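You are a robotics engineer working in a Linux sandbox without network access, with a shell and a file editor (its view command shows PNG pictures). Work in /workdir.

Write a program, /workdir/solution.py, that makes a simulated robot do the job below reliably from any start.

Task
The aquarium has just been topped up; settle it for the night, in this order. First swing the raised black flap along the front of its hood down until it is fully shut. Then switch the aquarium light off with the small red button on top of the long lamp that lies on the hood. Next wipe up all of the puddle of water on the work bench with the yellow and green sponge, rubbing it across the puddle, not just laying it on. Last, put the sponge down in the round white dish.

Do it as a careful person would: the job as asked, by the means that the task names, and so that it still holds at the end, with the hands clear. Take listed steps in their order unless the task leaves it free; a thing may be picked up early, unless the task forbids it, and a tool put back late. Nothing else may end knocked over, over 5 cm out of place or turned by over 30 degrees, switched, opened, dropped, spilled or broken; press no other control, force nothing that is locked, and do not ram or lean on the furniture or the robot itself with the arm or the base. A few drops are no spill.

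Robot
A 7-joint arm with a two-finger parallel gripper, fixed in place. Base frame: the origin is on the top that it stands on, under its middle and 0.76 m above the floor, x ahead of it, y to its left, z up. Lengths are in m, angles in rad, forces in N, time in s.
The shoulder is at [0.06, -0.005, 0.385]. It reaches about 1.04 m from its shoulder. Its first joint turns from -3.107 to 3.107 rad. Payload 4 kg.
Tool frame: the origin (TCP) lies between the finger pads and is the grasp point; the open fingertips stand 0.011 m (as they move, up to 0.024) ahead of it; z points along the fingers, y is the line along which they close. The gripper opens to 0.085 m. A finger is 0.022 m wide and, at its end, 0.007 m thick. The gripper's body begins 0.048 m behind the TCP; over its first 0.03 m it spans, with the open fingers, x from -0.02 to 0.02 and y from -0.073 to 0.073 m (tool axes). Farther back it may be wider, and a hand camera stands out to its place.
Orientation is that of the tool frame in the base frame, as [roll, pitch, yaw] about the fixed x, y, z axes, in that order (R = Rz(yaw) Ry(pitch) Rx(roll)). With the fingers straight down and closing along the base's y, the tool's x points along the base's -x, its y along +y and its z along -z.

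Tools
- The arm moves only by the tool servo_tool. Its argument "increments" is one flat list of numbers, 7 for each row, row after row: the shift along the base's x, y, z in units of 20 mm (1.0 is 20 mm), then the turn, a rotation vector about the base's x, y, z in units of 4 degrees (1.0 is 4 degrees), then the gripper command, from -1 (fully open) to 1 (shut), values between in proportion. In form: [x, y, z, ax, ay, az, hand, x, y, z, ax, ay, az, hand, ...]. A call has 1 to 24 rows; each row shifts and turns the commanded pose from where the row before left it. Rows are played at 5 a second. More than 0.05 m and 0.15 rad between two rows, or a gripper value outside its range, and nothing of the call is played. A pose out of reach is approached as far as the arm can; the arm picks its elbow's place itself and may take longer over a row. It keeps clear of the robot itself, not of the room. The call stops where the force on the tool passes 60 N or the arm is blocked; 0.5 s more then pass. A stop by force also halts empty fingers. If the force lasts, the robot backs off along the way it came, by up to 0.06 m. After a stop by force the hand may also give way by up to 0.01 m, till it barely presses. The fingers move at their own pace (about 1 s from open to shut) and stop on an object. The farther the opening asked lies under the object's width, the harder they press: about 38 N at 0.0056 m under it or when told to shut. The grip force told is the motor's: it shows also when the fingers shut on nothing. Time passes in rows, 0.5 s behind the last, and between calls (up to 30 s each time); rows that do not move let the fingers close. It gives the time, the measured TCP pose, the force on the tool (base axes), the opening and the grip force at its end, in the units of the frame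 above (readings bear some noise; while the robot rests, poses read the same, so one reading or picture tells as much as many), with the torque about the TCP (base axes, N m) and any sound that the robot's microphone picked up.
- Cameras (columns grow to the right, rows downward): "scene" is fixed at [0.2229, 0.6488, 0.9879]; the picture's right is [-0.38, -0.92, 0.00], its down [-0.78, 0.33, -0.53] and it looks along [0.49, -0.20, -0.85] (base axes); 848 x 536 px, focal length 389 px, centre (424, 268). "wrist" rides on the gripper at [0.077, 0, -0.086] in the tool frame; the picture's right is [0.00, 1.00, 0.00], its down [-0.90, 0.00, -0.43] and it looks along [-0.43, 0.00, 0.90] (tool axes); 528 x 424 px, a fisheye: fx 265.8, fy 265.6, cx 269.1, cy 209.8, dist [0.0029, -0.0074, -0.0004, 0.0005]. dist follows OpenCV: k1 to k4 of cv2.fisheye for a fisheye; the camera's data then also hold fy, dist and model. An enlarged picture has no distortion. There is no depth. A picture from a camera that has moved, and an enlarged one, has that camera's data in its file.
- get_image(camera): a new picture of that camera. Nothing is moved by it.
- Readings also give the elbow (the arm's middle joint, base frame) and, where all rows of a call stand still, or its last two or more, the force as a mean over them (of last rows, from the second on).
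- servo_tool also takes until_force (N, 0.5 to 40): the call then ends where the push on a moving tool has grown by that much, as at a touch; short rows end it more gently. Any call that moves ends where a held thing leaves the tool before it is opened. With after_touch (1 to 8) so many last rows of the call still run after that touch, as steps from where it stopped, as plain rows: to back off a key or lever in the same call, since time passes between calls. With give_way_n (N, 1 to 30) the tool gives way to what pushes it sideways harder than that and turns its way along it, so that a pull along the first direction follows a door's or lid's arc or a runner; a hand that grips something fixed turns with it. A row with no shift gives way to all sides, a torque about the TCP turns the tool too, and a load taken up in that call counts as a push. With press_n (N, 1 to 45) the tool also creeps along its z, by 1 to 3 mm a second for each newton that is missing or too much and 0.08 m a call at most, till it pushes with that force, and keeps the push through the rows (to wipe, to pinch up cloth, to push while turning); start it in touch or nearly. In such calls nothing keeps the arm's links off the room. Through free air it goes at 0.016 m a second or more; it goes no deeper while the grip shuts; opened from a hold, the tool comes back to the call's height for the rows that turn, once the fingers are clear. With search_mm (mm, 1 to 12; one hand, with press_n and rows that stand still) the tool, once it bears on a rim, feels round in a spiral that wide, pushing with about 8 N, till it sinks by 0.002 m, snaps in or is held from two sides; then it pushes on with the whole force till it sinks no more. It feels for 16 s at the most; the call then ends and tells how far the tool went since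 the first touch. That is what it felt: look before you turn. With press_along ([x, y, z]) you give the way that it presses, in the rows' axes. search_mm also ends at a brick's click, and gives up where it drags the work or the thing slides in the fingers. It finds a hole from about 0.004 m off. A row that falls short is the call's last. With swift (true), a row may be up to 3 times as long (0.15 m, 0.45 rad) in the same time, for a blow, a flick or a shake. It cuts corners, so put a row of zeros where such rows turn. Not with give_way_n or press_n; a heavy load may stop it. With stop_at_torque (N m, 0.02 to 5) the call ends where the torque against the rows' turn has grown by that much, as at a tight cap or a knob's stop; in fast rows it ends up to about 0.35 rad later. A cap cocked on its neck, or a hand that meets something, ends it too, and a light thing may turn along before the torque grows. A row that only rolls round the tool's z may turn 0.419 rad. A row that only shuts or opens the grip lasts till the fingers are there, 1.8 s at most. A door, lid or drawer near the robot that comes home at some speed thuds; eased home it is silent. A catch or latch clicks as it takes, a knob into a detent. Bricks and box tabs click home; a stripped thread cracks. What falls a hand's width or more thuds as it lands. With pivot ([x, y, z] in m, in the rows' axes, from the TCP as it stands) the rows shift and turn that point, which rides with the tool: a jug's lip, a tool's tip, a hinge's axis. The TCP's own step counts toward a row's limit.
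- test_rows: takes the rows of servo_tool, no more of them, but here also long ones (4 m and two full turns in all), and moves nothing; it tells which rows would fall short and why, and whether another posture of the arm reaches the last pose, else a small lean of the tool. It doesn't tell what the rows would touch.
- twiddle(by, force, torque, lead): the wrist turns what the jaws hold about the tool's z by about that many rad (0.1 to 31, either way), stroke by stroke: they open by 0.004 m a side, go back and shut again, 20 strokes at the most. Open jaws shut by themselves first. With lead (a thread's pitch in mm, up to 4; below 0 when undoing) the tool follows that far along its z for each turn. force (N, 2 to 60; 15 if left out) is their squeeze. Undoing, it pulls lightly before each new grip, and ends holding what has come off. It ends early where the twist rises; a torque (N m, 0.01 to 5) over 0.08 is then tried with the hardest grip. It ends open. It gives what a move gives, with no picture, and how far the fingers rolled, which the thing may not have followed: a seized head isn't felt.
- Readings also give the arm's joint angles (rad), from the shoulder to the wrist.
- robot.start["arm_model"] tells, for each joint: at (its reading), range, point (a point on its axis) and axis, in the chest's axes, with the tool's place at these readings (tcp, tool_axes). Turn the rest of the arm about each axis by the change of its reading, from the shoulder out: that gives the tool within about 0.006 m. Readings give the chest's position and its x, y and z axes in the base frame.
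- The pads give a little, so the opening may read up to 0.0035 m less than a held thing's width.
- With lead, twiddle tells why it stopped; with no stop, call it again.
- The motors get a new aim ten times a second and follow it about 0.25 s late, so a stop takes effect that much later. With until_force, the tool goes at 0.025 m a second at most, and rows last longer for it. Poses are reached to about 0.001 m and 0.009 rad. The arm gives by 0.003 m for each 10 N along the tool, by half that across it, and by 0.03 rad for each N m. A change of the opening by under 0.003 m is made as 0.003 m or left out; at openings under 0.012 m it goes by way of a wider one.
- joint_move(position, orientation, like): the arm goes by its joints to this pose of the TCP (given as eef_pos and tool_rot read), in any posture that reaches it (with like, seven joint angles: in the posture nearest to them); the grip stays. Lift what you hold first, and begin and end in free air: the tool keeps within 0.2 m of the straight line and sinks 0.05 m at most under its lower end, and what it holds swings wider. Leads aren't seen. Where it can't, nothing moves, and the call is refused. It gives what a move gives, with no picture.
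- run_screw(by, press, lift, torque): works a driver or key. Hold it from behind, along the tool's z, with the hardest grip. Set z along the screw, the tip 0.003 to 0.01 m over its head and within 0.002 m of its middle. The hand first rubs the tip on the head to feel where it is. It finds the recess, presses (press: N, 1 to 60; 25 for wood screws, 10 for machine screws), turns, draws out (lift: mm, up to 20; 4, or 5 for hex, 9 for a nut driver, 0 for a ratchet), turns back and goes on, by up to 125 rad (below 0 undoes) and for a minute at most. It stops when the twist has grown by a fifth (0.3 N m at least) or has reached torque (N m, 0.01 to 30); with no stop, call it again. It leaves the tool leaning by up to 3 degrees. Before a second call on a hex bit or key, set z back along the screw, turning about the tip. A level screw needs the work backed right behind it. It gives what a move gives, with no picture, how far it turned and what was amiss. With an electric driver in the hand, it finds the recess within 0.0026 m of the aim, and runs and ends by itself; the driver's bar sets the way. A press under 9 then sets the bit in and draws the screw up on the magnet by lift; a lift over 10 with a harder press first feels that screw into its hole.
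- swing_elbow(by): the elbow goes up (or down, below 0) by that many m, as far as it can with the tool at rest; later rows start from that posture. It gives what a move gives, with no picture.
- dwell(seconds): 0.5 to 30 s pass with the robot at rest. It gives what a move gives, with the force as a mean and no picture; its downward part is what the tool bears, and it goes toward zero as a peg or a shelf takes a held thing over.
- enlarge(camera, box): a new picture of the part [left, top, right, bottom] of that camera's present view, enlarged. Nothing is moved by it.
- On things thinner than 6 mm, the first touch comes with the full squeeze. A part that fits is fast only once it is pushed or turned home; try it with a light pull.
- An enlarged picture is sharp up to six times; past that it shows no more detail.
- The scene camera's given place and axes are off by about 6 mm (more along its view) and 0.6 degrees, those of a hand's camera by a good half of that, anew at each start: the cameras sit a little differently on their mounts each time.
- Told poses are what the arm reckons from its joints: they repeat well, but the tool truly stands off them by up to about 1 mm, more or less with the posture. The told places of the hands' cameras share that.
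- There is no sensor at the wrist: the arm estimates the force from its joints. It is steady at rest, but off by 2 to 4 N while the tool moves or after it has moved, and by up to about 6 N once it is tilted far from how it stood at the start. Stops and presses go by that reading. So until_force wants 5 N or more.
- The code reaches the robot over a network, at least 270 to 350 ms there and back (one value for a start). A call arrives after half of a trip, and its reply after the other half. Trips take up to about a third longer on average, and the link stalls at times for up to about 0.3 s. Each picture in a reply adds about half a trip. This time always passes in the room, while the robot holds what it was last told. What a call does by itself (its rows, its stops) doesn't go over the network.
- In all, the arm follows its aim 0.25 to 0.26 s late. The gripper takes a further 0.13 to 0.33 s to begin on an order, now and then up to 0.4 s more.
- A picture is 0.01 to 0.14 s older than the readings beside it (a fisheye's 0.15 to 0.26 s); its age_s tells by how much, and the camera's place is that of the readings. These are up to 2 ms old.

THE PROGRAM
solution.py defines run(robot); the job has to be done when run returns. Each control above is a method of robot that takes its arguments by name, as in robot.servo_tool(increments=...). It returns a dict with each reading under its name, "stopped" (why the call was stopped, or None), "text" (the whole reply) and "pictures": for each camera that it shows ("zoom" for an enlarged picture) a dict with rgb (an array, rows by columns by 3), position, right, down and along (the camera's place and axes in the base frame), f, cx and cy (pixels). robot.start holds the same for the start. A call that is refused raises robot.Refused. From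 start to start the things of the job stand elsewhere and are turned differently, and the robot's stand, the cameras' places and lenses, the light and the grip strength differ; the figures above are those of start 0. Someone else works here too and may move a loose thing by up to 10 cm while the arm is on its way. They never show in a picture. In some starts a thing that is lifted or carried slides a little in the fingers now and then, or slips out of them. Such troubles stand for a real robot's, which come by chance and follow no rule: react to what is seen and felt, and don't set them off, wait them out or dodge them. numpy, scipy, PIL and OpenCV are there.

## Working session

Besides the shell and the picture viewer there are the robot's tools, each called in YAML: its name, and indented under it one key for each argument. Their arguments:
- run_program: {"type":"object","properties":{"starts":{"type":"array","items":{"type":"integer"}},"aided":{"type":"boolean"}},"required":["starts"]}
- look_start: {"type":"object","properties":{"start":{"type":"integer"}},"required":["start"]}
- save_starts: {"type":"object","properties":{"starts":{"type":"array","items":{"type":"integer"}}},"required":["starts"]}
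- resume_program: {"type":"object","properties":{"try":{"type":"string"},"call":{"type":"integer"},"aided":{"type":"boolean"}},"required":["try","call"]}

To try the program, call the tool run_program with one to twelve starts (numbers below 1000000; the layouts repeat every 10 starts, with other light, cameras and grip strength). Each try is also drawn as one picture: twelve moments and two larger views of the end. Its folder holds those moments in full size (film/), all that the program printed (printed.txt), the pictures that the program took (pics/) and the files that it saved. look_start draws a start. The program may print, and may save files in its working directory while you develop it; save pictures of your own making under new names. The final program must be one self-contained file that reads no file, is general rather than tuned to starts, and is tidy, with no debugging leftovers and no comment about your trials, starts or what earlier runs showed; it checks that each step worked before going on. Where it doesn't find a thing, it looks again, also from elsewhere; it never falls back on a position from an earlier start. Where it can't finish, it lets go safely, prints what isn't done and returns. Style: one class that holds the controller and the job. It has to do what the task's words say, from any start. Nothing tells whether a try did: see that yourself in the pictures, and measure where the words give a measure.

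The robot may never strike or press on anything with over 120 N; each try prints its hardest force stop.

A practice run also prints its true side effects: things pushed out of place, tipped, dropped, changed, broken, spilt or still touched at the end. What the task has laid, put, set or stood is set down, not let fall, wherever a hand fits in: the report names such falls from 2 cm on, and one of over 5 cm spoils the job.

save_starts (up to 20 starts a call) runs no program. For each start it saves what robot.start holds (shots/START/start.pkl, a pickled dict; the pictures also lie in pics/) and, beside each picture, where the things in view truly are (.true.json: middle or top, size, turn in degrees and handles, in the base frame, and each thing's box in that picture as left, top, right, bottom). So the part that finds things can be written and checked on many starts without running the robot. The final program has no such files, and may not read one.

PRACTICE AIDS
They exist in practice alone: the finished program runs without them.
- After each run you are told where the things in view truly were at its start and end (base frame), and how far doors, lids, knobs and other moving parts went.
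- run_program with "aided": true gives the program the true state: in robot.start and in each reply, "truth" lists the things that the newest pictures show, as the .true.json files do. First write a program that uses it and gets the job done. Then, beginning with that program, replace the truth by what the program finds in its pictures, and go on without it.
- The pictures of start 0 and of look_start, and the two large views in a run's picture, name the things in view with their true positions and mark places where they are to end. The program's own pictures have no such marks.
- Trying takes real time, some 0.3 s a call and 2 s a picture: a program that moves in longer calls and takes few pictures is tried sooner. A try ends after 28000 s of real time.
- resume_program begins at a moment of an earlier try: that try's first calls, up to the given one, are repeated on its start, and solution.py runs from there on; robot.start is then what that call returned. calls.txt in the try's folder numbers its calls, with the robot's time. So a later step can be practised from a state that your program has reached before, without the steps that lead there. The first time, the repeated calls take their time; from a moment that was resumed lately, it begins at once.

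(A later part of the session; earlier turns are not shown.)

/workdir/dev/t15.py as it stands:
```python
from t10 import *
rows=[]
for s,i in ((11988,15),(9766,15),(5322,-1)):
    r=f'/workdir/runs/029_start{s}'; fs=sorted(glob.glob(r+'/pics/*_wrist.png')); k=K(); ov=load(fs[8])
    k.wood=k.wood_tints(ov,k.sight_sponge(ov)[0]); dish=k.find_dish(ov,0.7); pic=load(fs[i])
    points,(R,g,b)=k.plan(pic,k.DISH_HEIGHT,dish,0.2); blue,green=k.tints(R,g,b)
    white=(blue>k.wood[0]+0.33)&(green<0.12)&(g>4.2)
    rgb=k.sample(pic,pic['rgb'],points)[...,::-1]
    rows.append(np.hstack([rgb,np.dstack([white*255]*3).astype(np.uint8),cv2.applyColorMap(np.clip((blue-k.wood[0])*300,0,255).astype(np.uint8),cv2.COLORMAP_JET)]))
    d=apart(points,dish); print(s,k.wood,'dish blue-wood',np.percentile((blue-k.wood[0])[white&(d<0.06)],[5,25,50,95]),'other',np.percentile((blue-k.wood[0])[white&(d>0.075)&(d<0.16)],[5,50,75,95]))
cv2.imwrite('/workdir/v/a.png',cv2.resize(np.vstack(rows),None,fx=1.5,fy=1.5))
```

run_program:
  starts: [20410,130710,141821,152932,163043,174154,185265,196376,207487,218598,229609]

```text
start 20410: the program ran to its end; ended at 139 s after 78 calls; force stops 0; side effects: none; picture: runs/031_start20410/film.png
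truly, at the start (base frame, m): feeding flap middle [0.876, 0.365, 0.373], turned to 85.0 degrees (shut 0.0, open 100.0); strip light button middle [0.814, 0.192, 0.385], slid to -0.0 (shut 0.0, open 0.003); sponge middle [0.391, -0.08, 0.016]; plastic dish middle [0.502, -0.163, 0.025], turned -135.0 degrees
truly, at the end (base frame, m): feeding flap middle [0.85, 0.39, 0.332], turned to -0.0 degrees (shut 0.0, open 100.0); strip light button middle [0.814, 0.192, 0.385], slid to -0.0 (shut 0.0, open 0.003); sponge middle [0.5, -0.164, 0.036]; plastic dish middle [0.502, -0.163, 0.025], turned -135.0 degrees; strip light plug middle [0.593, -0.31, 0.14], turned -135.0 degrees; lid middle [0.417, -0.29, 0.104], turned -135.0 degrees; filter plug middle [0.515, -0.387, 0.14], turned -135.0 degrees; fish flakes middle [0.417, -0.29, 0.055], turned -135.0 degrees; postcard middle [0.742, -0.176, 0.414], turned -135.0 degrees
truly, parts that move: feeding flap turns from 0 (shut) to 100 (open) degrees: 85 at the start, -0 to 85 on the way, -0 at the end; strip light button slides from 0 (shut) to 3 (open) mm: -0 at the start, -0 to 1.8 on the way, -0 at the end; filter button slides from 0 (shut) to 3 (open) mm: -0 at the start, -0 to -0 on the way, -0 at the end
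Flap shut, light off, puddle wiped up, sponge in the dish.

start 130710: the program ran to its end; ended at 135 s after 78 calls; force stops 0; side effects: none; picture: runs/031_start130710/film.png
truly, at the start (base frame, m): feeding flap middle [0.876, 0.365, 0.373], turned to 85.0 degrees (shut 0.0, open 100.0); strip light button middle [0.814, 0.192, 0.385], slid to -0.0 (shut 0.0, open 0.003); sponge middle [0.391, -0.08, 0.016]; plastic dish middle [0.502, -0.163, 0.025], turned -135.0 degrees; book middle [0.285, -0.493, 0.672], turned -135.0 degrees; book middle [0.262, -0.516, 0.68], turned -135.0 degrees; book middle [0.236, -0.542, 0.667], turned -135.0 degrees; book middle [0.209, -0.569, 0.657], turned -135.0 degrees; postcard middle [0.742, -0.176, 0.414], turned -135.0 degrees
truly, at the end (base frame, m): feeding flap middle [0.85, 0.39, 0.332], turned to -0.0 degrees (shut 0.0, open 100.0); strip light button middle [0.814, 0.192, 0.385], slid to -0.0 (shut 0.0, open 0.003); sponge middle [0.5, -0.161, 0.036]; plastic dish middle [0.502, -0.162, 0.025], turned -135.0 degrees; strip light plug middle [0.593, -0.31, 0.14], turned -135.0 degrees; lid middle [0.417, -0.29, 0.104], turned -135.0 degrees; filter plug middle [0.515, -0.387, 0.14], turned -135.0 degrees; fish flakes middle [0.417, -0.29, 0.055], turned -135.0 degrees; postcard middle [0.742, -0.176, 0.414], turned -135.0 degrees
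truly, parts that move: feeding flap turns from 0 (shut) to 100 (open) degrees: 85 at the start, -0 to 85 on the way, -0 at the end; strip light button slides from 0 (shut) to 3 (open) mm: -0 at the start, -0 to 1.5 on the way, -0 at the end; filter button slides from 0 (shut) to 3 (open) mm: -0 at the start, -0 to -0 on the way, -0 at the end
Flap shut, light off, puddle wiped up, sponge in the dish.

start 141821: the program ran to its end; ended at 141 s after 78 calls; force stops 0; side effects: none; picture: runs/031_start141821/film.png
truly, at the start (base frame, m): feeding flap middle [0.876, 0.365, 0.373], turned to 85.0 degrees (shut 0.0, open 100.0); strip light button middle [0.814, 0.192, 0.385], slid to -0.0 (shut 0.0, open 0.003); sponge middle [0.397, -0.085, 0.016]; plastic dish middle [0.502, -0.163, 0.025], turned -135.0 degrees; book middle [0.285, -0.493, 0.672], turned -135.0 degrees; book middle [0.262, -0.516, 0.68], turned -135.0 degrees; postcard middle [0.742, -0.176, 0.414], turned -135.0 degrees; book middle [0.236, -0.542, 0.667], turned -135.0 degrees
truly, at the end (base frame, m): feeding flap middle [0.85, 0.39, 0.332], turned to -0.0 degrees (shut 0.0, open 100.0); strip light button middle [0.814, 0.192, 0.385], slid to -0.0 (shut 0.0, open 0.003); sponge middle [0.501, -0.162, 0.036]; plastic dish middle [0.502, -0.163, 0.025], turned -135.0 degrees; strip light plug middle [0.593, -0.31, 0.14], turned -135.0 degrees; lid middle [0.417, -0.29, 0.104], turned -135.0 degrees; filter plug middle [0.515, -0.387, 0.14], turned -135.0 degrees; fish flakes middle [0.417, -0.29, 0.055], turned -135.0 degrees; postcard middle [0.742, -0.176, 0.414], turned -135.0 degrees
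truly, parts that move: feeding flap turns from 0 (shut) to 100 (open) degrees: 85 at the start, -0 to 85 on the way, -0 at the end; strip light button slides from 0 (shut) to 3 (open) mm: -0 at the start, -0 to 0.7 on the way, -0 at the end; filter button slides from 0 (shut) to 3 (open) mm: -0 at the start, -0 to -0 on the way, -0 at the end
Flap shut, light off, puddle wiped up, sponge in the dish.

start 152932: the program ran to its end; ended at 141 s after 78 calls; force stops 0; side effects: none; picture: runs/031_start152932/film.png
truly, at the start (base frame, m): feeding flap middle [0.877, -0.362, 0.373], turned to 85.0 degrees (shut 0.0, open 100.0); sponge middle [0.159, -0.21, 0.016]; plastic dish middle [0.251, -0.452, 0.025], turned -99.0 degrees; book middle [-0.147, -0.55, 0.672], turned 180.0 degrees; book middle [-0.18, -0.55, 0.68], turned 180.0 degrees; postcard middle [0.4, -0.65, 0.414], turned 180.0 degrees
truly, at the end (base frame, m): feeding flap middle [0.877, -0.326, 0.332], turned to -0.0 degrees (shut 0.0, open 100.0); sponge middle [0.249, -0.45, 0.035]; plastic dish middle [0.25, -0.451, 0.025], turned -99.0 degrees; strip light plug middle [0.2, -0.638, 0.14], turned 180.0 degrees; lid middle [0.09, -0.5, 0.104], turned 180.0 degrees; fish flakes middle [0.09, -0.5, 0.055], turned 180.0 degrees; filter plug middle [0.09, -0.638, 0.14], turned 180.0 degrees; postcard middle [0.4, -0.65, 0.414], turned 180.0 degrees
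truly, parts that move: feeding flap turns from 0 (shut) to 100 (open) degrees: 85 at the start, -0 to 85 on the way, -0 at the end; strip light button slides from 0 (shut) to 3 (open) mm: -0 at the start, -0 to 1.5 on the way, -0 at the end; filter button slides from 0 (shut) to 3 (open) mm: -0 at the start, -0 to -0 on the way, -0 at the end
Flap shut, light off, puddle wiped up, sponge in the dish.

start 163043: the program ran to its end; ended at 137 s after 78 calls; force stops 0; side effects: none; picture: runs/031_start163043/film.png
truly, at the start (base frame, m): feeding flap middle [0.362, 0.827, 0.373], turned to 85.0 degrees (shut 0.0, open 100.0); strip light button middle [0.44, 0.661, 0.385], slid to -0.0 (shut 0.0, open 0.003); sponge middle [0.312, 0.132, 0.016]; plastic dish middle [0.47, 0.19, 0.025], turned -90.0 degrees; red goldfish middle [0.331, 0.665, 0.302], turned 94.0 degrees
truly, at the end (base frame, m): feeding flap middle [0.326, 0.827, 0.332], turned to -0.0 degrees (shut 0.0, open 100.0); strip light button middle [0.44, 0.661, 0.385], slid to -0.0 (shut 0.0, open 0.003); sponge middle [0.471, 0.188, 0.036]; plastic dish middle [0.47, 0.19, 0.025], turned -90.0 degrees; strip light plug middle [0.638, 0.15, 0.14], turned -90.0 degrees; lid middle [0.5, 0.04, 0.104], turned -90.0 degrees; filter plug middle [0.638, 0.04, 0.14], turned -90.0 degrees; fish flakes middle [0.5, 0.04, 0.055], turned -90.0 degrees
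truly, parts that move: feeding flap turns from 0 (shut) to 100 (open) degrees: 85 at the start, -0 to 85 on the way, -0 at the end; strip light button slides from 0 (shut) to 3 (open) mm: -0 at the start, -0 to 1.9 on the way, -0 at the end; filter button slides from 0 (shut) to 3 (open) mm: -0 at the start, -0 to -0 on the way, -0 at the end
Flap shut, light off, puddle wiped up, sponge in the dish.

start 174154: the program ran to its end; ended at 143 s after 78 calls; force stops 0; side effects: none; picture: runs/031_start174154/film.png
truly, at the start (base frame, m): feeding flap middle [0.877, -0.362, 0.373], turned to 85.0 degrees (shut 0.0, open 100.0); strip light button middle [0.711, -0.44, 0.385], slid to -0.0 (shut 0.0, open 0.003); sponge middle [0.175, -0.314, 0.016]; plastic dish middle [0.297, -0.469, 0.025], turned 86.0 degrees
truly, at the end (base frame, m): feeding flap middle [0.877, -0.326, 0.332], turned to -0.0 degrees (shut 0.0, open 100.0); strip light button middle [0.711, -0.44, 0.385], slid to -0.0 (shut 0.0, open 0.003); sponge middle [0.298, -0.471, 0.035]; plastic dish middle [0.297, -0.469, 0.025], turned 86.0 degrees; strip light plug middle [0.2, -0.638, 0.14], turned 180.0 degrees; lid middle [0.09, -0.5, 0.104], turned 180.0 degrees; filter plug middle [0.09, -0.638, 0.14], turned 180.0 degrees; fish flakes middle [0.09, -0.5, 0.055], turned 180.0 degrees
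truly, parts that move: feeding flap turns from 0 (shut) to 100 (open) degrees: 85 at the start, -0 to 85 on the way, -0 at the end; strip light button slides from 0 (shut) to 3 (open) mm: -0 at the start, -0 to 1.9 on the way, -0 at the end; filter button slides from 0 (shut) to 3 (open) mm: -0 at the start, -0 to -0 on the way, -0 at the end
Flap shut, light off, puddle wiped up, sponge in the dish.

start 185265: the program ran to its end; ended at 141 s after 78 calls; force stops 0; side effects: none; picture: runs/031_start185265/film.png
truly, at the start (base frame, m): feeding flap middle [0.876, 0.365, 0.373], turned to 85.0 degrees (shut 0.0, open 100.0); strip light button middle [0.814, 0.192, 0.385], slid to -0.0 (shut 0.0, open 0.003); sponge middle [0.357, -0.112, 0.016]; plastic dish middle [0.502, -0.163, 0.025], turned -135.0 degrees; book middle [0.285, -0.493, 0.672], turned -135.0 degrees; postcard middle [0.742, -0.176, 0.414], turned -135.0 degrees; book middle [0.262, -0.516, 0.68], turned -135.0 degrees; book middle [0.236, -0.542, 0.667], turned -135.0 degrees
truly, at the end (base frame, m): feeding flap middle [0.85, 0.39, 0.332], turned to -0.0 degrees (shut 0.0, open 100.0); strip light button middle [0.814, 0.192, 0.385], slid to -0.0 (shut 0.0, open 0.003); sponge middle [0.499, -0.16, 0.035]; plastic dish middle [0.501, -0.162, 0.025], turned -135.0 degrees; strip light plug middle [0.593, -0.31, 0.14], turned -135.0 degrees; lid middle [0.417, -0.29, 0.104], turned -135.0 degrees; filter plug middle [0.515, -0.387, 0.14], turned -135.0 degrees; fish flakes middle [0.417, -0.29, 0.055], turned -135.0 degrees; postcard middle [0.742, -0.176, 0.414], turned -135.0 degrees
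truly, parts that move: feeding flap turns from 0 (shut) to 100 (open) degrees: 85 at the start, -0 to 85 on the way, -0 at the end; strip light button slides from 0 (shut) to 3 (open) mm: -0 at the start, -0 to 1.9 on the way, -0 at the end; filter button slides from 0 (shut) to 3 (open) mm: -0 at the start, -0 to -0 on the way, -0 at the end
Flap shut, light off, puddle wiped up, sponge in the dish.

start 196376: the program ran to its end; ended at 147 s after 78 calls; force stops 0; side effects: none; picture: runs/031_start196376/film.png
truly, at the start (base frame, m): feeding flap middle [0.876, 0.365, 0.373], turned to 85.0 degrees (shut 0.0, open 100.0); strip light button middle [0.814, 0.192, 0.385], slid to -0.0 (shut 0.0, open 0.003); sponge middle [0.346, -0.097, 0.016]; plastic dish middle [0.493, -0.162, 0.025], turned -52.0 degrees; book middle [0.285, -0.493, 0.672], turned -135.0 degrees; postcard middle [0.742, -0.176, 0.414], turned -135.0 degrees
truly, at the end (base frame, m): feeding flap middle [0.85, 0.39, 0.332], turned to -0.0 degrees (shut 0.0, open 100.0); strip light button middle [0.814, 0.192, 0.385], slid to -0.0 (shut 0.0, open 0.003); sponge middle [0.491, -0.161, 0.036]; plastic dish middle [0.492, -0.161, 0.025], turned -52.0 degrees; strip light plug middle [0.593, -0.31, 0.14], turned -135.0 degrees; lid middle [0.417, -0.29, 0.104], turned -135.0 degrees; filter plug middle [0.515, -0.387, 0.14], turned -135.0 degrees; fish flakes middle [0.417, -0.29, 0.055], turned -135.0 degrees; postcard middle [0.742, -0.176, 0.414], turned -135.0 degrees
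truly, parts that move: feeding flap turns from 0 (shut) to 100 (open) degrees: 85 at the start, -0 to 85 on the way, -0 at the end; strip light button slides from 0 (shut) to 3 (open) mm: -0 at the start, -0 to 1.5 on the way, -0 at the end; filter button slides from 0 (shut) to 3 (open) mm: -0 at the start, -0 to -0 on the way, -0 at the end
Flap shut, light off, puddle wiped up, sponge in the dish.

start 207487: the program ran to its end; ended at 133 s after 78 calls; force stops 0; side effects: none; picture: runs/031_start207487/film.png
truly, at the start (base frame, m): feeding flap middle [0.876, 0.365, 0.373], turned to 85.0 degrees (shut 0.0, open 100.0); sponge middle [0.358, -0.113, 0.016]; plastic dish middle [0.502, -0.163, 0.025], turned -135.0 degrees
truly, at the end (base frame, m): feeding flap middle [0.85, 0.39, 0.332], turned to -0.0 degrees (shut 0.0, open 100.0); sponge middle [0.5, -0.164, 0.036]; plastic dish middle [0.501, -0.163, 0.025], turned -135.0 degrees; strip light plug middle [0.593, -0.31, 0.14], turned -135.0 degrees; lid middle [0.417, -0.29, 0.104], turned -135.0 degrees; filter plug middle [0.515, -0.387, 0.14], turned -135.0 degrees; fish flakes middle [0.417, -0.29, 0.055], turned -135.0 degrees; postcard middle [0.742, -0.176, 0.414], turned -135.0 degrees
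truly, parts that move: feeding flap turns from 0 (shut) to 100 (open) degrees: 85 at the start, -0 to 85 on the way, -0 at the end; strip light button slides from 0 (shut) to 3 (open) mm: -0 at the start, -0 to 1.7 on the way, -0 at the end; filter button slides from 0 (shut) to 3 (open) mm: -0 at the start, -0 to -0 on the way, -0 at the end
Flap shut, light off, puddle wiped up, sponge in the dish.

start 218598: the program ran to its end; ended at 140 s after 78 calls; force stops 0; side effects: none; picture: runs/031_start218598/film.png
truly, at the start (base frame, m): feeding flap middle [0.877, -0.362, 0.373], turned to 85.0 degrees (shut 0.0, open 100.0); sponge middle [0.191, -0.294, 0.016]; plastic dish middle [0.281, -0.463, 0.025], turned -99.0 degrees; postcard middle [0.4, -0.65, 0.414], turned -180.0 degrees
truly, at the end (base frame, m): feeding flap middle [0.877, -0.326, 0.332], turned to -0.0 degrees (shut 0.0, open 100.0); sponge middle [0.282, -0.46, 0.035]; plastic dish middle [0.281, -0.462, 0.025], turned -99.0 degrees; strip light plug middle [0.2, -0.638, 0.14], turned 180.0 degrees; lid middle [0.09, -0.5, 0.104], turned 180.0 degrees; postcard middle [0.4, -0.65, 0.414], turned -180.0 degrees; filter plug middle [0.09, -0.638, 0.14], turned 180.0 degrees; fish flakes middle [0.09, -0.5, 0.055], turned 180.0 degrees
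truly, parts that move: feeding flap turns from 0 (shut) to 100 (open) degrees: 85 at the start, -0 to 85 on the way, -0 at the end; strip light button slides from 0 (shut) to 3 (open) mm: -0 at the start, -0 to 1.1 on the way, -0 at the end; filter button slides from 0 (shut) to 3 (open) mm: -0 at the start, -0 to -0 on the way, -0 at the end; left bench drawer slides from 0 (shut) to 320 (open) mm: 0 at the start, 0 to 0 on the way, 0 at the end
Flap shut, light off, puddle wiped up, sponge in the dish.

start 229609: the program ran to its end; ended at 135 s after 78 calls; force stops 0; side effects: none; picture: runs/031_start229609/film.png
truly, at the start (base frame, m): feeding flap middle [0.362, 0.827, 0.373], turned to 85.0 degrees (shut 0.0, open 100.0); strip light button middle [0.44, 0.661, 0.385], slid to -0.0 (shut 0.0, open 0.003); sponge middle [0.336, 0.159, 0.016]; plastic dish middle [0.47, 0.19, 0.025], turned -90.0 degrees; postcard middle [0.65, 0.35, 0.414], turned -90.0 degrees
truly, at the end (base frame, m): feeding flap middle [0.326, 0.827, 0.332], turned to -0.0 degrees (shut 0.0, open 100.0); strip light button middle [0.441, 0.661, 0.385], slid to -0.0 (shut 0.0, open 0.003); sponge middle [0.473, 0.192, 0.036]; plastic dish middle [0.472, 0.191, 0.025], turned -90.0 degrees; strip light plug middle [0.638, 0.15, 0.14], turned -90.0 degrees; lid middle [0.5, 0.04, 0.104], turned -90.0 degrees; filter plug middle [0.638, 0.04, 0.14], turned -90.0 degrees; fish flakes middle [0.5, 0.04, 0.055], turned -90.0 degrees; postcard middle [0.65, 0.35, 0.414], turned -90.0 degrees
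truly, parts that move: feeding flap turns from 0 (shut) to 100 (open) degrees: 85 at the start, -0 to 85 on the way, -0 at the end; strip light button slides from 0 (shut) to 3 (open) mm: -0 at the start, -0 to 1.6 on the way, -0 at the end; filter button slides from 0 (shut) to 3 (open) mm: -0 at the start, -0 to -0 on the way, -0 at the end
Flap shut, light off, puddle wiped up, sponge in the dish.
```

```bash
cd /workdir && md5sum solution.py dev/final_v4.py && ls -d runs/031* && ls runs/031_start130710/pics | head -50 && cat dev/t13.py
```

```text
41557f7a717aa19dabcf98351be02d0d  solution.py
41557f7a717aa19dabcf98351be02d0d  dev/final_v4.py
runs/031_start130710
runs/031_start141821
runs/031_start152932
runs/031_start163043
runs/031_start174154
runs/031_start185265
runs/031_start196376
runs/031_start20410
runs/031_start207487
runs/031_start218598
runs/031_start229609
000_scene.json
000_scene.png
000_wrist.json
000_wrist.png
004_wrist.json
004_wrist.png
006_wrist.json
006_wrist.png
009_wrist.json
009_wrist.png
011_wrist.json
011_wrist.png
028_wrist.json
028_wrist.png
037_wrist.json
037_wrist.png
046_wrist.json
046_wrist.png
049_wrist.json
049_wrist.png
051_wrist.json
051_wrist.png
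055_wrist.json
055_wrist.png
058_wrist.json
058_wrist.png
062_wrist.json
062_wrist.png
068_wrist.json
068_wrist.png
084_wrist.json
084_wrist.png
087_wrist.json
087_wrist.png
091_wrist.json
091_wrist.png
094_wrist.json
094_wrist.png
098_wrist.json
098_wrist.png
from t10 import *
tiles=[]
for r in sorted(glob.glob('/workdir/runs/029_start*'),key=lambda r:int(r.split('start')[1])):
    fs=sorted(glob.glob(r+'/pics/*_wrist.png')); k=K(); ov=load(fs[8])
    k.wood=k.wood_tints(ov,k.sight_sponge(ov)[0]); c=k.find_puddle(load(fs[9]),k.find_puddle(ov).mean(0)).mean(0)
    col=[]
    for f in (fs[13],fs[14]):
        pic=load(f); s=np.arange(-.08,.08,.0008); x,y=np.meshgrid(c[0]+s,c[1]+s)
        col.append(np.clip(k.sample(pic,pic['rgb'],np.dstack([x,y,0*x]))[...,::-1]*1.3,0,255).astype(np.uint8))
    tiles.append(np.vstack(col))
    dish=k.find_dish(load(fs[15]),0.45,k.find_dish(ov,0.7)); low=load(fs[16])
    res=[(t,k.find_dish(low,t,dish)) for t in (0.5,0.4,0.3,0.0)]; t,p=next((t,p) for t,p in res if p is not None)
    print(r.split('start')[1],'low look: score >',t,'off',round(float(apart(p,dish)),3))
cv2.imwrite('/workdir/v/a.png',np.hstack(tiles))
```

```bash
cd /workdir && cat solution.py
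```

```text
"""Settles an aquarium for the night: flap shut, light off, puddle wiped up, sponge in its dish."""
import cv2
import numpy as np
from scipy.ndimage import median_filter
from scipy.spatial.transform import Rotation

UP = np.array([0.0, 0.0, 1.0])
FLAT = np.array([1.0, 1.0, 0.0])


def unit(v):
    return np.asarray(v, float) / np.linalg.norm(v)


def heading(angle):
    return np.array([np.cos(angle), np.sin(angle), 0.0])


def bearing(v):
    return float(np.arctan2(v[1], v[0]))


def apart(a, b):
    """The level distance between two points."""
    return np.linalg.norm((a - b) * FLAT, axis=-1)


def wrap(angle):
    return (angle + np.pi) % (2 * np.pi) - np.pi


def hand_axes(facing, pitch):
    """Tool axes with the camera toward `facing` and the fingers pitched that way from straight down."""
    z = facing * np.sin(pitch) - UP * np.cos(pitch)
    x = facing * np.cos(pitch) + UP * np.sin(pitch)
    return np.column_stack([x, np.cross(z, x), z])


def patch(facing, length, width, count):
    """A level grid of offsets over a rectangle, with `count` of them across it."""
    side = np.cross(UP, facing)
    return np.array([facing * x + side * y for x in np.linspace(-length / 2, length / 2, 7)
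                     for y in np.linspace(-width / 2, width / 2, count)])


def disc(radius):
    return cv2.getStructuringElement(cv2.MORPH_ELLIPSE, (2 * radius + 1, 2 * radius + 1))


def blur(image, sigma):
    return cv2.GaussianBlur(image.astype(np.float32), (0, 0), sigma)


def grown(mask, cells):
    """The mask widened by so many cells, or narrowed if they are negative."""
    return (cv2.dilate if cells > 0 else cv2.erode)(mask.astype(np.uint8), disc(abs(cells))) > 0


def blobs(mask, least, most):
    """The connected parts of a mask that have between `least` and `most` cells."""
    count, labels, stats, _ = cv2.connectedComponentsWithStats(mask.astype(np.uint8), connectivity=4)
    return [labels == i for i in range(1, count) if least <= stats[i, cv2.CC_STAT_AREA] <= most]


def require(condition, trouble):
    if not condition:
        raise RuntimeError(trouble)


class AquariumKeeper:
    # The hand: its widest opening, its length from the wrist, and the fingertips' leading edge in the tool frame.
    WIDEST, HAND_LENGTH = 0.085, 0.31
    TIP_EDGE = np.array([-0.011, 0.0, 0.023])

    # Spheres (x, y, z, radius) that wrap the hand, and the corners of a box round the robot's base plate.
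    HAND = np.array([[0, -0.03, -0.02, 0.02], [0, 0.03, -0.02, 0.02], [0, -0.045, -0.06, 0.022],
                     [0, 0.045, -0.06, 0.022], [0, 0, -0.1, 0.05], [0.07, 0, -0.1, 0.035]])
    PLATE = np.array([[-0.09, -0.125, 0.0], [0.12, 0.222, 0.1]])

    # The hood, measured from the light button: toward the front of the tank, and upward.
    BUTTON_SIZE = 0.016
    LAMP_FRONT, LAMP_UP = 0.028, -0.003
    HINGE_FRONT, HINGE_UP = 0.074, -0.052
    OPENING_FRONT = 0.143
    FLAP_ANGLE = np.radians(85)

    # The things on the bench, and the cell size of the grids on which they are looked for.
    SPONGE = np.array([0.09, 0.06, 0.032])
    DISH_RADIUS, DISH_HEIGHT = 0.065, 0.051
    SEAT_IN_DISH = 0.02
    CELL = 0.002

    # Work on the bench: the hand leans so as to reach close to the base, and carries just over the dish's rim.
    LEAN = np.radians(-15)
    CARRY = 0.112
    PINCH = 0.036

    def __init__(self, robot):
        self.robot = robot
        self.state = robot.start
        self.opening = self.WIDEST
        self.shoulder = np.array(robot.start["arm_model"]["point"][1]) + robot.start["chest position"]
        self.button = self.along = self.front = None
        self.wood = self.sponge = self.dish = self.clearing = None
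        self.overviews = {}

    # ------------------------------------------------------------------ motion

    @property
    def tcp(self):
        return np.array(self.state["eef_pos"], float)

    @property
    def axes(self):
        return Rotation.from_euler("xyz", self.state["tool_rot"]).as_matrix()

    @property
    def command(self):
        return 1 - 2 * self.opening / self.WIDEST

    def rows(self, path, step, turn=0.13):
        """Servo rows that lead from the present pose through a list of (position, axes)."""
        rows, (p0, r0) = [], (self.tcp, self.axes)
        for p1, r1 in path:
            shift, spin = p1 - p0, Rotation.from_matrix(r1 @ r0.T).as_rotvec()
            n = max(1, int(np.ceil(max(np.linalg.norm(shift) / step, np.linalg.norm(spin) / turn))))
            rows += [[*(shift / n / 0.02), *(np.degrees(spin) / n / 4), self.command]] * n
            p0, r0 = p1, r1
        return rows

    def play(self, rows, **options):
        """Plays the rows; False if the arm was stopped or fell short."""
        for i in range(0, len(rows), 24):
            self.state = self.robot.servo_tool(increments=np.ravel(rows[i:i + 24]).tolist(), **options)
            if self.state["stopped"] or "out of reach" in self.state["text"]:
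                return False
        return True

    def follow(self, path, step=0.04, **options):
        return self.play(self.rows(path, step), **options)

    def move(self, position, axes=None, step=0.04, **options):
        return self.follow([(position, self.axes if axes is None else axes)], step, **options)

    def set_fingers(self, opening):
        self.opening = opening
        self.play([[0.0] * 6 + [self.command]] * 2)

    def around(self, azimuth, radius, height):
        return self.shoulder * FLAT + heading(azimuth) * radius + UP * height

    def outward_pose(self, azimuth, radius, height, pitch):
        return self.around(azimuth, radius, height), hand_axes(heading(azimuth), pitch)

    def arc_to(self, position, facing, pitch):
        """Poses on a way round the shoulder, on which the wrist does not roll through its back."""
        def polar(point, direction, tilt):
            out = (point - self.shoulder) * FLAT
            roll = wrap(bearing(direction) - bearing(out))
            return np.array([bearing(out), np.linalg.norm(out), point[2], roll, tilt])

        now = unit(np.cross(UP, self.axes[:, 1]))
        first = polar(self.tcp, now, np.arctan2(self.axes[:, 2] @ now, -self.axes[2, 2]))
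        last = polar(position, facing, pitch)
        turn = np.hypot(last[0] + last[3] - first[0] - first[3], last[4] - first[4])
        count = int(max(np.linalg.norm(position - self.tcp) / 0.035, turn / 0.125)) + 1
        return [(self.around(azimuth, radius, height), hand_axes(heading(azimuth + roll), tilt))
                for azimuth, radius, height, roll, tilt in np.linspace(first, last, count + 1)[1:]]

    def swing(self, position, facing, pitch):
        return self.follow(self.arc_to(position, facing, pitch))

    def outward(self, point):
        return unit((point - self.shoulder) * FLAT)

    def clears_plate(self, position, axes):
        centres = position + self.HAND[:, :3] @ axes.T
        return np.min(np.linalg.norm(centres - np.clip(centres, *self.PLATE), axis=1) - self.HAND[:, 3]) > 0.012

    def can_follow(self, path):
        """Whether all these poses are in reach and keep the hand off the base plate."""
        if not all(self.clears_plate(*pose) for pose in path):
            return False
        rows = self.rows(path[::len(path) // 12 + 1] + path[-1:], step=1.0, turn=1.0)
        return "every row is in reach" in self.robot.test_rows(increments=np.ravel(rows).tolist())["text"]

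    def repose(self, position, axes, like):
        """Goes to a pose by the joints, in the posture nearest to `like`; False if that is refused."""
        try:
            self.state = self.robot.joint_move(position=position.tolist(), like=like,
                                               orientation=Rotation.from_matrix(axes).as_euler("xyz").tolist())
        except self.robot.Refused:
            return False
        return True

    def unfold(self, azimuth, radius, height, pitch):
        """Goes to an outward pose in the plain posture: elbow up and forward, wrist unrolled."""
        like = [azimuth, 0.0, 0.0, 1.7, 0.0, 1.44 - pitch, 0.0]
        for extra in (0.0, 0.03, 0.06):
            if self.repose(*self.outward_pose(azimuth, radius + extra, height + extra, pitch), like):
                return
        roll = self.axes[:, 2] * self.state["joint angles"][6]
        self.play([[0.0, 0.0, 0.0, *np.degrees(roll) / 24 / 4, self.command]] * 24)
        self.move(*self.outward_pose(azimuth, radius, height, pitch))

    def rise(self, height):
        """Lifts the tool to at least this height, with the elbow set upright if the robot's body is in its way."""
        goal = self.tcp * FLAT + UP * height
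        if self.tcp[2] < height - 0.01 and not self.move(goal) and not self.state["stopped"]:
            like = list(self.state["joint angles"])
            like[0], like[2] = bearing(goal - self.axes[:, 2] * self.HAND_LENGTH - self.shoulder), 0.0
            self.repose(goal, self.axes, like)

    # ------------------------------------------------------------------ cameras

    def picture(self, camera="wrist"):
        return self.robot.get_image(camera=camera)["pictures"][camera]

    @staticmethod
    def lens(pic):
        axes = np.array([pic["right"], pic["down"], pic["along"]], float)
        return axes, np.array([pic["f"], pic.get("fy", pic["f"])]), np.array([pic["cx"], pic["cy"]])

    @staticmethod
    def bend(pic, angle):
        return angle * np.polyval([*pic["dist"][::-1], 1.0], angle * angle)

    def pixel(self, pic, points):
        """Where these points show in the picture."""
        axes, focal, centre = self.lens(pic)
        q = (np.asarray(points, float) - pic["position"]) @ axes.T
        if pic.get("model") == "fisheye":
            off = np.maximum(np.hypot(q[..., 0], q[..., 1]), 1e-9)
            scale = self.bend(pic, np.minimum(np.arctan2(off, q[..., 2]), 1.6)) / off
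        else:
            scale = 1 / np.maximum(q[..., 2], 1e-3)
        return q[..., :2] * scale[..., None] * focal + centre

    def ray(self, pic, pixels):
        """The directions in which these pixels look."""
        axes, focal, centre = self.lens(pic)
        m = (np.asarray(pixels, float) - centre) / focal
        off = np.maximum(np.linalg.norm(m, axis=-1, keepdims=True), 1e-9)
        if pic.get("model") == "fisheye":
            angle = off
            for _ in range(5):
                angle = angle + off - self.bend(pic, angle)
        else:
            angle = np.arctan(off)
        return np.concatenate([m / off * np.sin(angle), np.cos(angle)], -1) @ axes

    def sample(self, pic, image, points):
        """The values of an image made from the picture at a grid of points; 0 outside the picture."""
        uv = self.pixel(pic, points).astype(np.float32)
        return cv2.remap(image, uv[..., 0], uv[..., 1], cv2.INTER_LINEAR)

    @staticmethod
    def meet(origins, rays):
        """The point nearest to all rays, and by how much they miss it."""
        across = [np.eye(3) - np.outer(d, d) for d in rays]
        point = np.linalg.lstsq(sum(across), sum(m @ o for m, o in zip(across, origins)), rcond=None)[0]
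        return point, max(np.linalg.norm(m @ (point - o)) for m, o in zip(across, origins))

    # ------------------------------------------------------------------ finding the aquarium

    def find_tank(self, pics):
        """The azimuth of the place where the pictures show bright, pinkish, grainy gravel, or None."""
        steps = np.arange(-1.1, 1.1, 0.02)
        x, y = np.meshgrid(steps, steps)
        votes = np.zeros(x.shape)
        for pic in pics:
            r, g, b = cv2.split(blur(pic["rgb"], 2))
            grey = pic["rgb"].mean(2)
            grain = blur(np.abs(blur(grey, 0.8) - blur(grey, 2.5)), 3)
            gravel = blur((g > 100) & (r > g) & (b > 0.95 * g) & (r + b > 2.06 * g) & (grain > 4), 12)
            for z in (0.1, 0.2):
                votes += self.sample(pic, gravel, np.dstack([x, y, np.full(x.shape, z)])) / 2
        votes[np.abs(np.hypot(x, y) - 0.8) > 0.3] = 0
        best = np.unravel_index(votes.argmax(), votes.shape)
        return bearing([x[best], y[best]] - self.shoulder[:2]) if votes[best] > 0.3 else None

    def red_spots(self, pic):
        """The ray to each small red spot on a dark ground, with the angle that it spans."""
        r, g, b = cv2.split(blur(pic["rgb"], 0.7))
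        redness = r - np.maximum(g, b)
        spots = []
        for blob in blobs((redness > 0.3 * r) & (redness > 25), 10, 2500):
            halo = grown(blob, 2)
            ring = grown(blob, 3 + int(0.6 * blob.sum() ** 0.5)) & ~halo
            level = np.percentile(redness[blob], 75)
            if np.percentile(redness[ring], 90) < 0.3 * level and np.percentile(r[ring], 90) < 0.8 * np.median(r[blob]):
                v, u = np.nonzero(halo & (redness > 0.5 * level))
                spots.append((self.ray(pic, [u.mean(), v.mean()]), np.sqrt(len(u)) / pic["f"]))
        return spots

    def find_button(self, first, second):
        """The red spot of the button's size that both pictures agree on, or None."""
        found, others = [], self.red_spots(second)
        for ray1, span1 in self.red_spots(first):
            for ray2, span2 in others:
                point, miss = self.meet([first["position"], second["position"]], [ray1, ray2])
                sizes = [span1 * (point - first["position"]) @ ray1, span2 * (point - second["position"]) @ ray2]
                misfit = np.abs(np.array(sizes) - self.BUTTON_SIZE)
                if miss < 0.005 and misfit.max() < 0.006 and np.linalg.norm(point - self.shoulder) < 1.0:
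                    found.append((miss + misfit.mean(), point))
        return min(found, key=lambda f: f[0])[1] if found else None

    def hood_strips(self, pic, light, frame, offsets):
        """The brightness along lines on the hood that run at these offsets in front of the button."""
        button, along, front = frame
        stations = np.arange(-0.03, 0.3, 0.01)
        points = button + UP * self.HINGE_UP + stations[:, None, None] * along + np.asarray(offsets)[:, None] * front
        return stations, self.sample(pic, light, points)

    def opening_glow(self, pic, light, frame):
        """How much brighter than the lamp's housing the place of the hood's opening is."""
        strips = self.hood_strips(pic, light, frame, [0.0, 0.02, 0.11, 0.12, 0.13])[1]
        return np.percentile(strips[:, 2:].mean(1), 25) - np.percentile(strips[:, :2], 75)

    def find_hood(self, pic, button):
        """The hood's long and forward directions from the front edge of its lit opening, or None."""
        light = blur(pic["rgb"].min(2), 0.7)
        turns = bearing(button - self.shoulder) + np.radians(np.arange(-90, 91, 1.5))
        frames = [(button, heading(turn), heading(turn + side * np.pi / 2)) for turn in turns for side in (1, -1)]
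        _, along, front = frame = max(frames, key=lambda f: self.opening_glow(pic, light, f))
        if self.opening_glow(pic, light, frame) < 50:
< truncated lines 327-552 >
...       v, u = v[roomy], u[roomy]
        profiles = blue[v[:, None, None] + dv, u[:, None, None] + du]
        drops = np.nan_to_num(profiles[..., :-4] - profiles[..., 4:])
        score = np.sort(drops.max(2), axis=1)[:, 3:12].mean(1)
        best = score.argmax()
        reach = median_filter(radii[2 + drops[best].argmax(1)], 5, mode="wrap") * self.CELL
        return points[v[best], u[best]] + spokes * reach[:, None] if score[best] > 0.055 else None

    def water_left(self, before, after, puddle):
        """The places of the puddle that look as they did before, and still greyer than the wood round them."""
        points, old = self.plan(before, 0.0, puddle.mean(0), 0.11)
        new = self.plan(after, 0.0, puddle.mean(0), 0.11)[1]
        inside = self.enclosed(points, puddle)
        seen = grown(self.bare(*new), -2)
        ring = grown(inside, 12) & ~grown(inside, 4) & seen
        core = grown(inside, -3) & seen
        require(core.sum() > 0.3 * inside.sum() and ring.any(), "the place of the puddle could not be seen")
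        was, now = blur(old[2] - old[0], 1.0), blur(new[2] - new[0], 1.0)
        was -= np.median((was - now)[ring])
        dry = blur(now * ring, 8) / np.maximum(blur(ring, 8), 1e-6)
        contrast = max(np.median((was - dry)[core]), 0.06)
        wet = grown(inside, 2) & seen & (was - now < 0.4 * contrast) & (now - dry > 0.55 * contrast)
        return points[sum(blobs(wet, 12, wet.size), np.zeros(wet.shape)) > 0]

    def search(self, finder, what):
        """Tries a finder on views of the bench from above, and takes them from further places as needed."""
        azimuth = bearing(self.hood_point(0.1, 0.06, 0.0) - self.shoulder)
        for view in ((0.0, 0.45), (-0.5, 0.4), (0.5, 0.4), (-0.25, 0.28), (0.25, 0.28), (-1.1, 0.45), (1.1, 0.45)):
            if view not in self.overviews:
                self.rise(0.2)
                self.swing(self.around(azimuth + view[0], 0.4, view[1]), heading(azimuth + view[0]), 0.1)
                self.overviews[view] = self.picture()
            found = finder(self.overviews[view])
            if found is not None:
                return found
        raise RuntimeError(f"the {what} was not found")

    def view_from_above(self, place, height):
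        out = self.outward(place)
        self.rise(min(height, 0.15))
        self.swing(self.around(bearing(out), max((place - self.shoulder) @ out, 0.31), height), out, 0.0)
        return self.picture()

    def confirm_puddle(self, overview):
        """The puddle's outline and the picture from close by that shows it where the overview does."""
        rough = self.find_puddle(overview)
        if rough is None:
            return None
        pic = self.view_from_above(rough.mean(0), 0.2)
        outline = self.find_puddle(pic, rough.mean(0))
        return None if outline is None else (outline, pic)

    # ------------------------------------------------------------------ sponge and puddle

    def holding(self):
        return self.opening == self.PINCH and self.state["grip_force"] > 2.5 and self.state["finger_gap"] > 0.015

    def choose_facing(self, pic, place, facings, height):
        """Of these ways for the hand to face over a place, a reachable one with free bench under its camera."""
        free, out = self.free_bench(pic, place), self.outward(place)

        def cost(facing):
            under = place + facing * 0.11 + patch(facing, 0.06, 0.08, 9)
            low = apart(under, self.dish) < self.DISH_RADIUS + 0.02
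            return (wrap(bearing(facing) - bearing(out)) / 4) ** 2 - np.mean(free(under) | low)

        for facing in sorted(facings, key=cost):
            way = self.arc_to(place * FLAT + UP * max(self.CARRY, height + 0.05), facing, self.LEAN)
            if facing @ out > -0.75 and self.can_follow(way + [(place * FLAT + UP * height, way[-1][1])]):
                return facing
        return None

    def sight_sponge(self, pic):
        """Finds the sponge on the bench or, a little higher, in the dish."""
        raised = self.find_sponge(pic, self.SPONGE[2] + self.SEAT_IN_DISH)
        if raised is not None and self.dish is not None and apart(raised[0], self.dish) < self.DISH_RADIUS:
            return raised
        return self.find_sponge(pic, self.SPONGE[2])

    def close_in_on_sponge(self, pic, middle, length):
        """Brings the open fingers down astride the sponge; False if it is no longer where it was seen."""
        facing = self.choose_facing(pic, middle, [length, -length], middle[2])
        if facing is None:
            skewed = [heading(bearing(length) + half + skew) for half in (0, np.pi) for skew in (-0.35, 0.35)]
            facing = self.choose_facing(pic, middle, skewed, middle[2])
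        require(facing is not None, "the sponge lies out of reach")
        self.swing(middle * FLAT + UP * max(self.CARRY, middle[2] + 0.07), facing, self.LEAN)
        seen = self.find_sponge(self.picture(), middle[2])
        if seen is None or apart(seen[0], middle) > 0.025 or abs(seen[1] @ length) < 0.97:
            return False
        middle, axes = seen[0], hand_axes(facing, self.LEAN)
        self.move(middle + UP * 0.05, axes)
        self.move(middle, axes, step=0.005, until_force=8)
        seen = self.find_sponge(self.picture(), middle[2])
        return self.tcp[2] < middle[2] + 0.012 and (seen is None or apart(seen[0], middle) < 0.015)

    def take_sponge(self):
        """Picks the sponge up from wherever it now lies."""
        for _ in range(6):
            self.set_fingers(self.WIDEST)
            pic = self.view_from_above(self.sponge, 0.25)
            seen = self.sight_sponge(pic)
            if seen is None:
                self.overviews = {}
                self.sponge = self.search(self.sight_sponge, "sponge")[0]
                continue
            self.sponge = seen[0]
            if self.close_in_on_sponge(pic, *seen):
                self.set_fingers(self.PINCH)
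                self.rise(self.CARRY)
                if self.holding():
                    return
        raise RuntimeError("the sponge could not be picked up")

    def carry(self, position, facing):
        """Carries the sponge there; if it slips out on the way, notes where that was and returns False."""
        self.rise(position[2])
        if self.holding():
            self.swing(position, facing, self.LEAN)
        self.sponge = self.tcp
        return self.holding()

    def lookout(self, puddle):
        """A low pose beside the puddle from which the sponge in the hand does not hide it."""
        azimuth = bearing(puddle.mean(0) - self.shoulder)
        radius = max(apart(puddle.mean(0), self.shoulder), 0.27)
        side = np.copysign(1.0, wrap(bearing(self.tcp - self.shoulder) - azimuth))
        for turn in (side * 0.16 / radius, -side * 0.16 / radius):
            pose = self.around(azimuth + turn, radius, self.CARRY), heading(azimuth + turn)
            if self.can_follow(self.arc_to(*pose, self.LEAN)):
                return pose
        raise RuntimeError("there is no room beside the puddle")

    def strokes(self, wet, facing, free):
        """Points to rub through, there and back in overlapping lanes, and by how much they overrun the water."""
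        across, axes = np.cross(UP, facing), hand_axes(facing, self.LEAN)
        sole = patch(facing, 0.08, 0.05, 7)
        depth, width = wet @ facing, wet @ across
        spread, half = max(np.ptp(depth) / 2 - 0.028, 0.008), np.ptp(width) / 2
        middle = facing * (depth.min() + depth.max()) / 2 + across * (width.min() + width.max()) / 2
        lanes = [middle + facing * offset for offset in np.linspace(-spread, spread, int(spread / 0.02) + 2)]

        def fits(point):
            return free(point + sole).mean() > 0.85 and self.clears_plate(point + UP * 0.03, axes)

        def room(way):
            runs = np.arange(0.0, half + 0.035, 0.005)
            return np.cumprod([all(fits(lane + way * run) for lane in lanes) for run in runs]).sum() * 0.005 - 0.005

        (far, way), (near, _) = sorted(((room(way), way) for way in (across, -across)), key=lambda r: r[0])
        points = [lane + way * run for lane in lanes for run in (-near, far, -near)]
        return points, (2 * far + near) / 3 - half

    def rub(self, wet, free):
        """Presses the sponge on the bench beside the wet places and rubs it across them."""
        out = bearing(self.outward(wet.mean(0)))
        options = [(*self.strokes(wet, heading(out + roll), free), roll) for roll in np.radians(np.arange(-90, 91, 15))]
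        for points, overrun, roll in sorted(options, key=lambda o: 0.005 * abs(o[2]) - o[1]):
            facing = heading(out + roll)
            axes = hand_axes(facing, self.LEAN)
            way = self.arc_to(points[0] + UP * self.CARRY, facing, self.LEAN)
            if self.can_follow(way[-1:] + [(point + UP * 0.03, axes) for point in points]):
                break
        else:
            raise RuntimeError("the puddle lies out of reach")
        if not self.carry(points[0] + UP * self.CARRY, facing):
            return
        self.move(points[0] + UP * 0.06, axes)
        self.move(points[0] + UP * 0.024, axes, step=0.004, until_force=6)
        for point in points[1:]:
            if not self.holding():
                break
            self.move(point + UP * self.tcp[2], axes, step=0.01, press_n=8, press_along=[0, 0, -1])
        self.sponge = self.tcp

    def wipe_puddle(self):
        """Rubs until the puddle's place, seen before and after from the same pose, shows no more water."""
        self.sponge = self.search(self.sight_sponge, "sponge")[0]
        self.wood = self.wood_tints(list(self.overviews.values())[-1], self.sponge)
        self.dish = self.search(lambda pic: self.find_dish(pic, 0.7), "dish")
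        puddle, close_up = self.search(self.confirm_puddle, "puddle")
        self.clearing = puddle.mean(0)
        free = self.free_bench(close_up, self.clearing, puddle)
        self.take_sponge()
        lookout, before, wet = self.lookout(puddle), None, puddle
        for _ in range(8):
            if not self.holding():
                self.take_sponge()
            if not self.carry(*lookout):
                continue
            if before is None:
                before = self.picture()
            else:
                wet = self.water_left(before, self.picture(), puddle)
                if not len(wet):
                    return
            self.rub(wet, free)
        raise RuntimeError("some water still shows")

    def let_go(self):
        """Opens the fingers and lifts off; dips once more if the sponge does not stay behind but clings to one."""
        place = self.tcp
        self.set_fingers(0.075)
        self.move(place + UP * 0.05, step=0.015)
        seen = self.sight_sponge(self.picture())
        if seen is None or apart(seen[0], place) > 0.025:
            self.move(place + UP * 0.01, step=0.005, until_force=6)
            self.move(place + UP * 0.05, step=0.015)
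        self.opening = self.WIDEST
        self.rise(0.2)

    def lay_aside(self):
        """Sets the sponge down on the free part of the bench."""
        if self.carry(self.clearing + UP * self.CARRY, self.outward(self.clearing)):
            self.move(self.clearing + UP * 0.025, step=0.005, until_force=6)
        self.let_go()

    def hover_over_dish(self):
        """Carries the sponge over the dish, following it if it has been moved; False if that fails."""
        for _ in range(4):
            out = bearing(self.outward(self.dish))
            facings = [heading(out + roll) for roll in np.radians(np.arange(-135, 136, 15))]
            facing = self.choose_facing(next(iter(self.overviews.values())), self.dish, facings, 0.05)
            require(facing is not None, "the dish stands out of reach")
            if not self.carry(self.dish + UP * self.CARRY, facing):
                return False
            seen = self.find_dish(self.picture(), 0.45, self.dish, 0.12)
            if seen is None:
                self.overviews = {}
                seen = self.search(lambda pic: self.find_dish(pic, 0.6), "dish")
            shift, self.dish = apart(seen, self.dish), seen
            if shift < 0.02:
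                return self.carry(self.dish + UP * self.CARRY, facing)
        return False

    def lower_into_dish(self, look):
        """Lowers the sponge till it bears; False if it bears on the rim or the dish is no longer seen round it."""
        self.move(self.dish + UP * 0.03, step=0.004, until_force=6)
        seen = self.find_dish(self.picture(), 0.3, self.dish, 0.05) if look else self.dish
        centred = seen is not None and apart(seen, self.dish) < 0.02
        return centred and self.tcp[2] < self.DISH_HEIGHT + self.SPONGE[2] - 0.012

    def sponge_in_dish(self):
        pic = self.view_from_above(self.dish, 0.25)
        dish = self.find_dish(pic, 0.5, self.dish, 0.12)
        if dish is not None:
            self.dish = dish
        seen = self.sight_sponge(pic)
        return dish is not None and seen is not None and apart(seen[0], dish) < 0.015

    def put_sponge_away(self):
        """Sets the sponge in the dish, with a fresh grip if it twice fails to go in."""
        for first_go in (True, False) * 3:
            if not self.holding():
                self.take_sponge()
            if not self.hover_over_dish():
                continue
            if self.lower_into_dish(look=first_go):
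                self.let_go()
                if self.sponge_in_dish():
                    return
            elif not first_go:
                self.lay_aside()
        raise RuntimeError("the sponge did not come to lie in the dish")

    # ------------------------------------------------------------------ the job

    def stand_down(self):
        """Sets down what the hand holds and lifts the hand clear; True if that put the sponge in the dish."""
        try:
            if self.holding():
                self.put_sponge_away()
                return True
        except (RuntimeError, self.robot.Refused):
            if self.holding():
                self.lay_aside()
        self.move(self.tcp + UP * 0.08)
        return False

    def run(self):
        steps = [("shut the flap", self.shut_flap), ("switch the light off", self.switch_light_off),
                 ("wipe up the puddle", self.wipe_puddle), ("put the sponge in the dish", self.put_sponge_away)]
        while steps:
            try:
                steps[0][1]()
            except (RuntimeError, self.robot.Refused) as trouble:
                print(f"Could not {steps[0][0]}: {trouble}.")
                if self.stand_down():
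                    steps.pop()
                break
            steps.pop(0)
        if steps:
            print(f"Not done: {', '.join(name for name, _ in steps)}.")
        else:
            print("Flap shut, light off, puddle wiped up, sponge in the dish.")


def run(robot):
    AquariumKeeper(robot).run()
```

```bash
cd /workdir && cat > dev/t14.py <<'EOF'
import glob, cv2, numpy as np
runs=sorted(glob.glob('/workdir/runs/031_start*'),key=lambda r:int(r.split('start')[1]))
for name,part in (('a',runs[:6]),('b',runs[6:])):
    rows=[]
    for r in part:
        fs=sorted(glob.glob(r+'/pics/*_wrist.png'))
        print(r.split('start')[1],len(fs),open(r+'/printed.txt').read().strip()[-200:])
        t=[cv2.resize(cv2.imread(fs[i]),(300,241),interpolation=cv2.INTER_AREA) for i in (6,7,13,14,-1)]
        cv2.putText(t[0],r.split('start')[1],(4,20),0,0.7,(0,255,255),2)
        rows.append(np.hstack(t))
    cv2.imwrite(f'/workdir/v/m31{name}.png',np.vstack(rows))
EOF
python dev/t14.py
cd dev && sed -e 's/029/031/' -e '/dish=k.find_dish/,/low look/d' -e 's#v/a.png#v/p31.png#' t13.py > t15.py && python t15.py && echo ok
```

```text
20410 19 Flap shut, light off, puddle wiped up, sponge in the dish.
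130710 19 Flap shut, light off, puddle wiped up, sponge in the dish.
141821 19 Flap shut, light off, puddle wiped up, sponge in the dish.
152932 19 Flap shut, light off, puddle wiped up, sponge in the dish.
163043 19 Flap shut, light off, puddle wiped up, sponge in the dish.
174154 19 Flap shut, light off, puddle wiped up, sponge in the dish.
185265 19 Flap shut, light off, puddle wiped up, sponge in the dish.
196376 19 Flap shut, light off, puddle wiped up, sponge in the dish.
207487 19 Flap shut, light off, puddle wiped up, sponge in the dish.
218598 19 Flap shut, light off, puddle wiped up, sponge in the dish.
229609 19 Flap shut, light off, puddle wiped up, sponge in the dish.
ok
```

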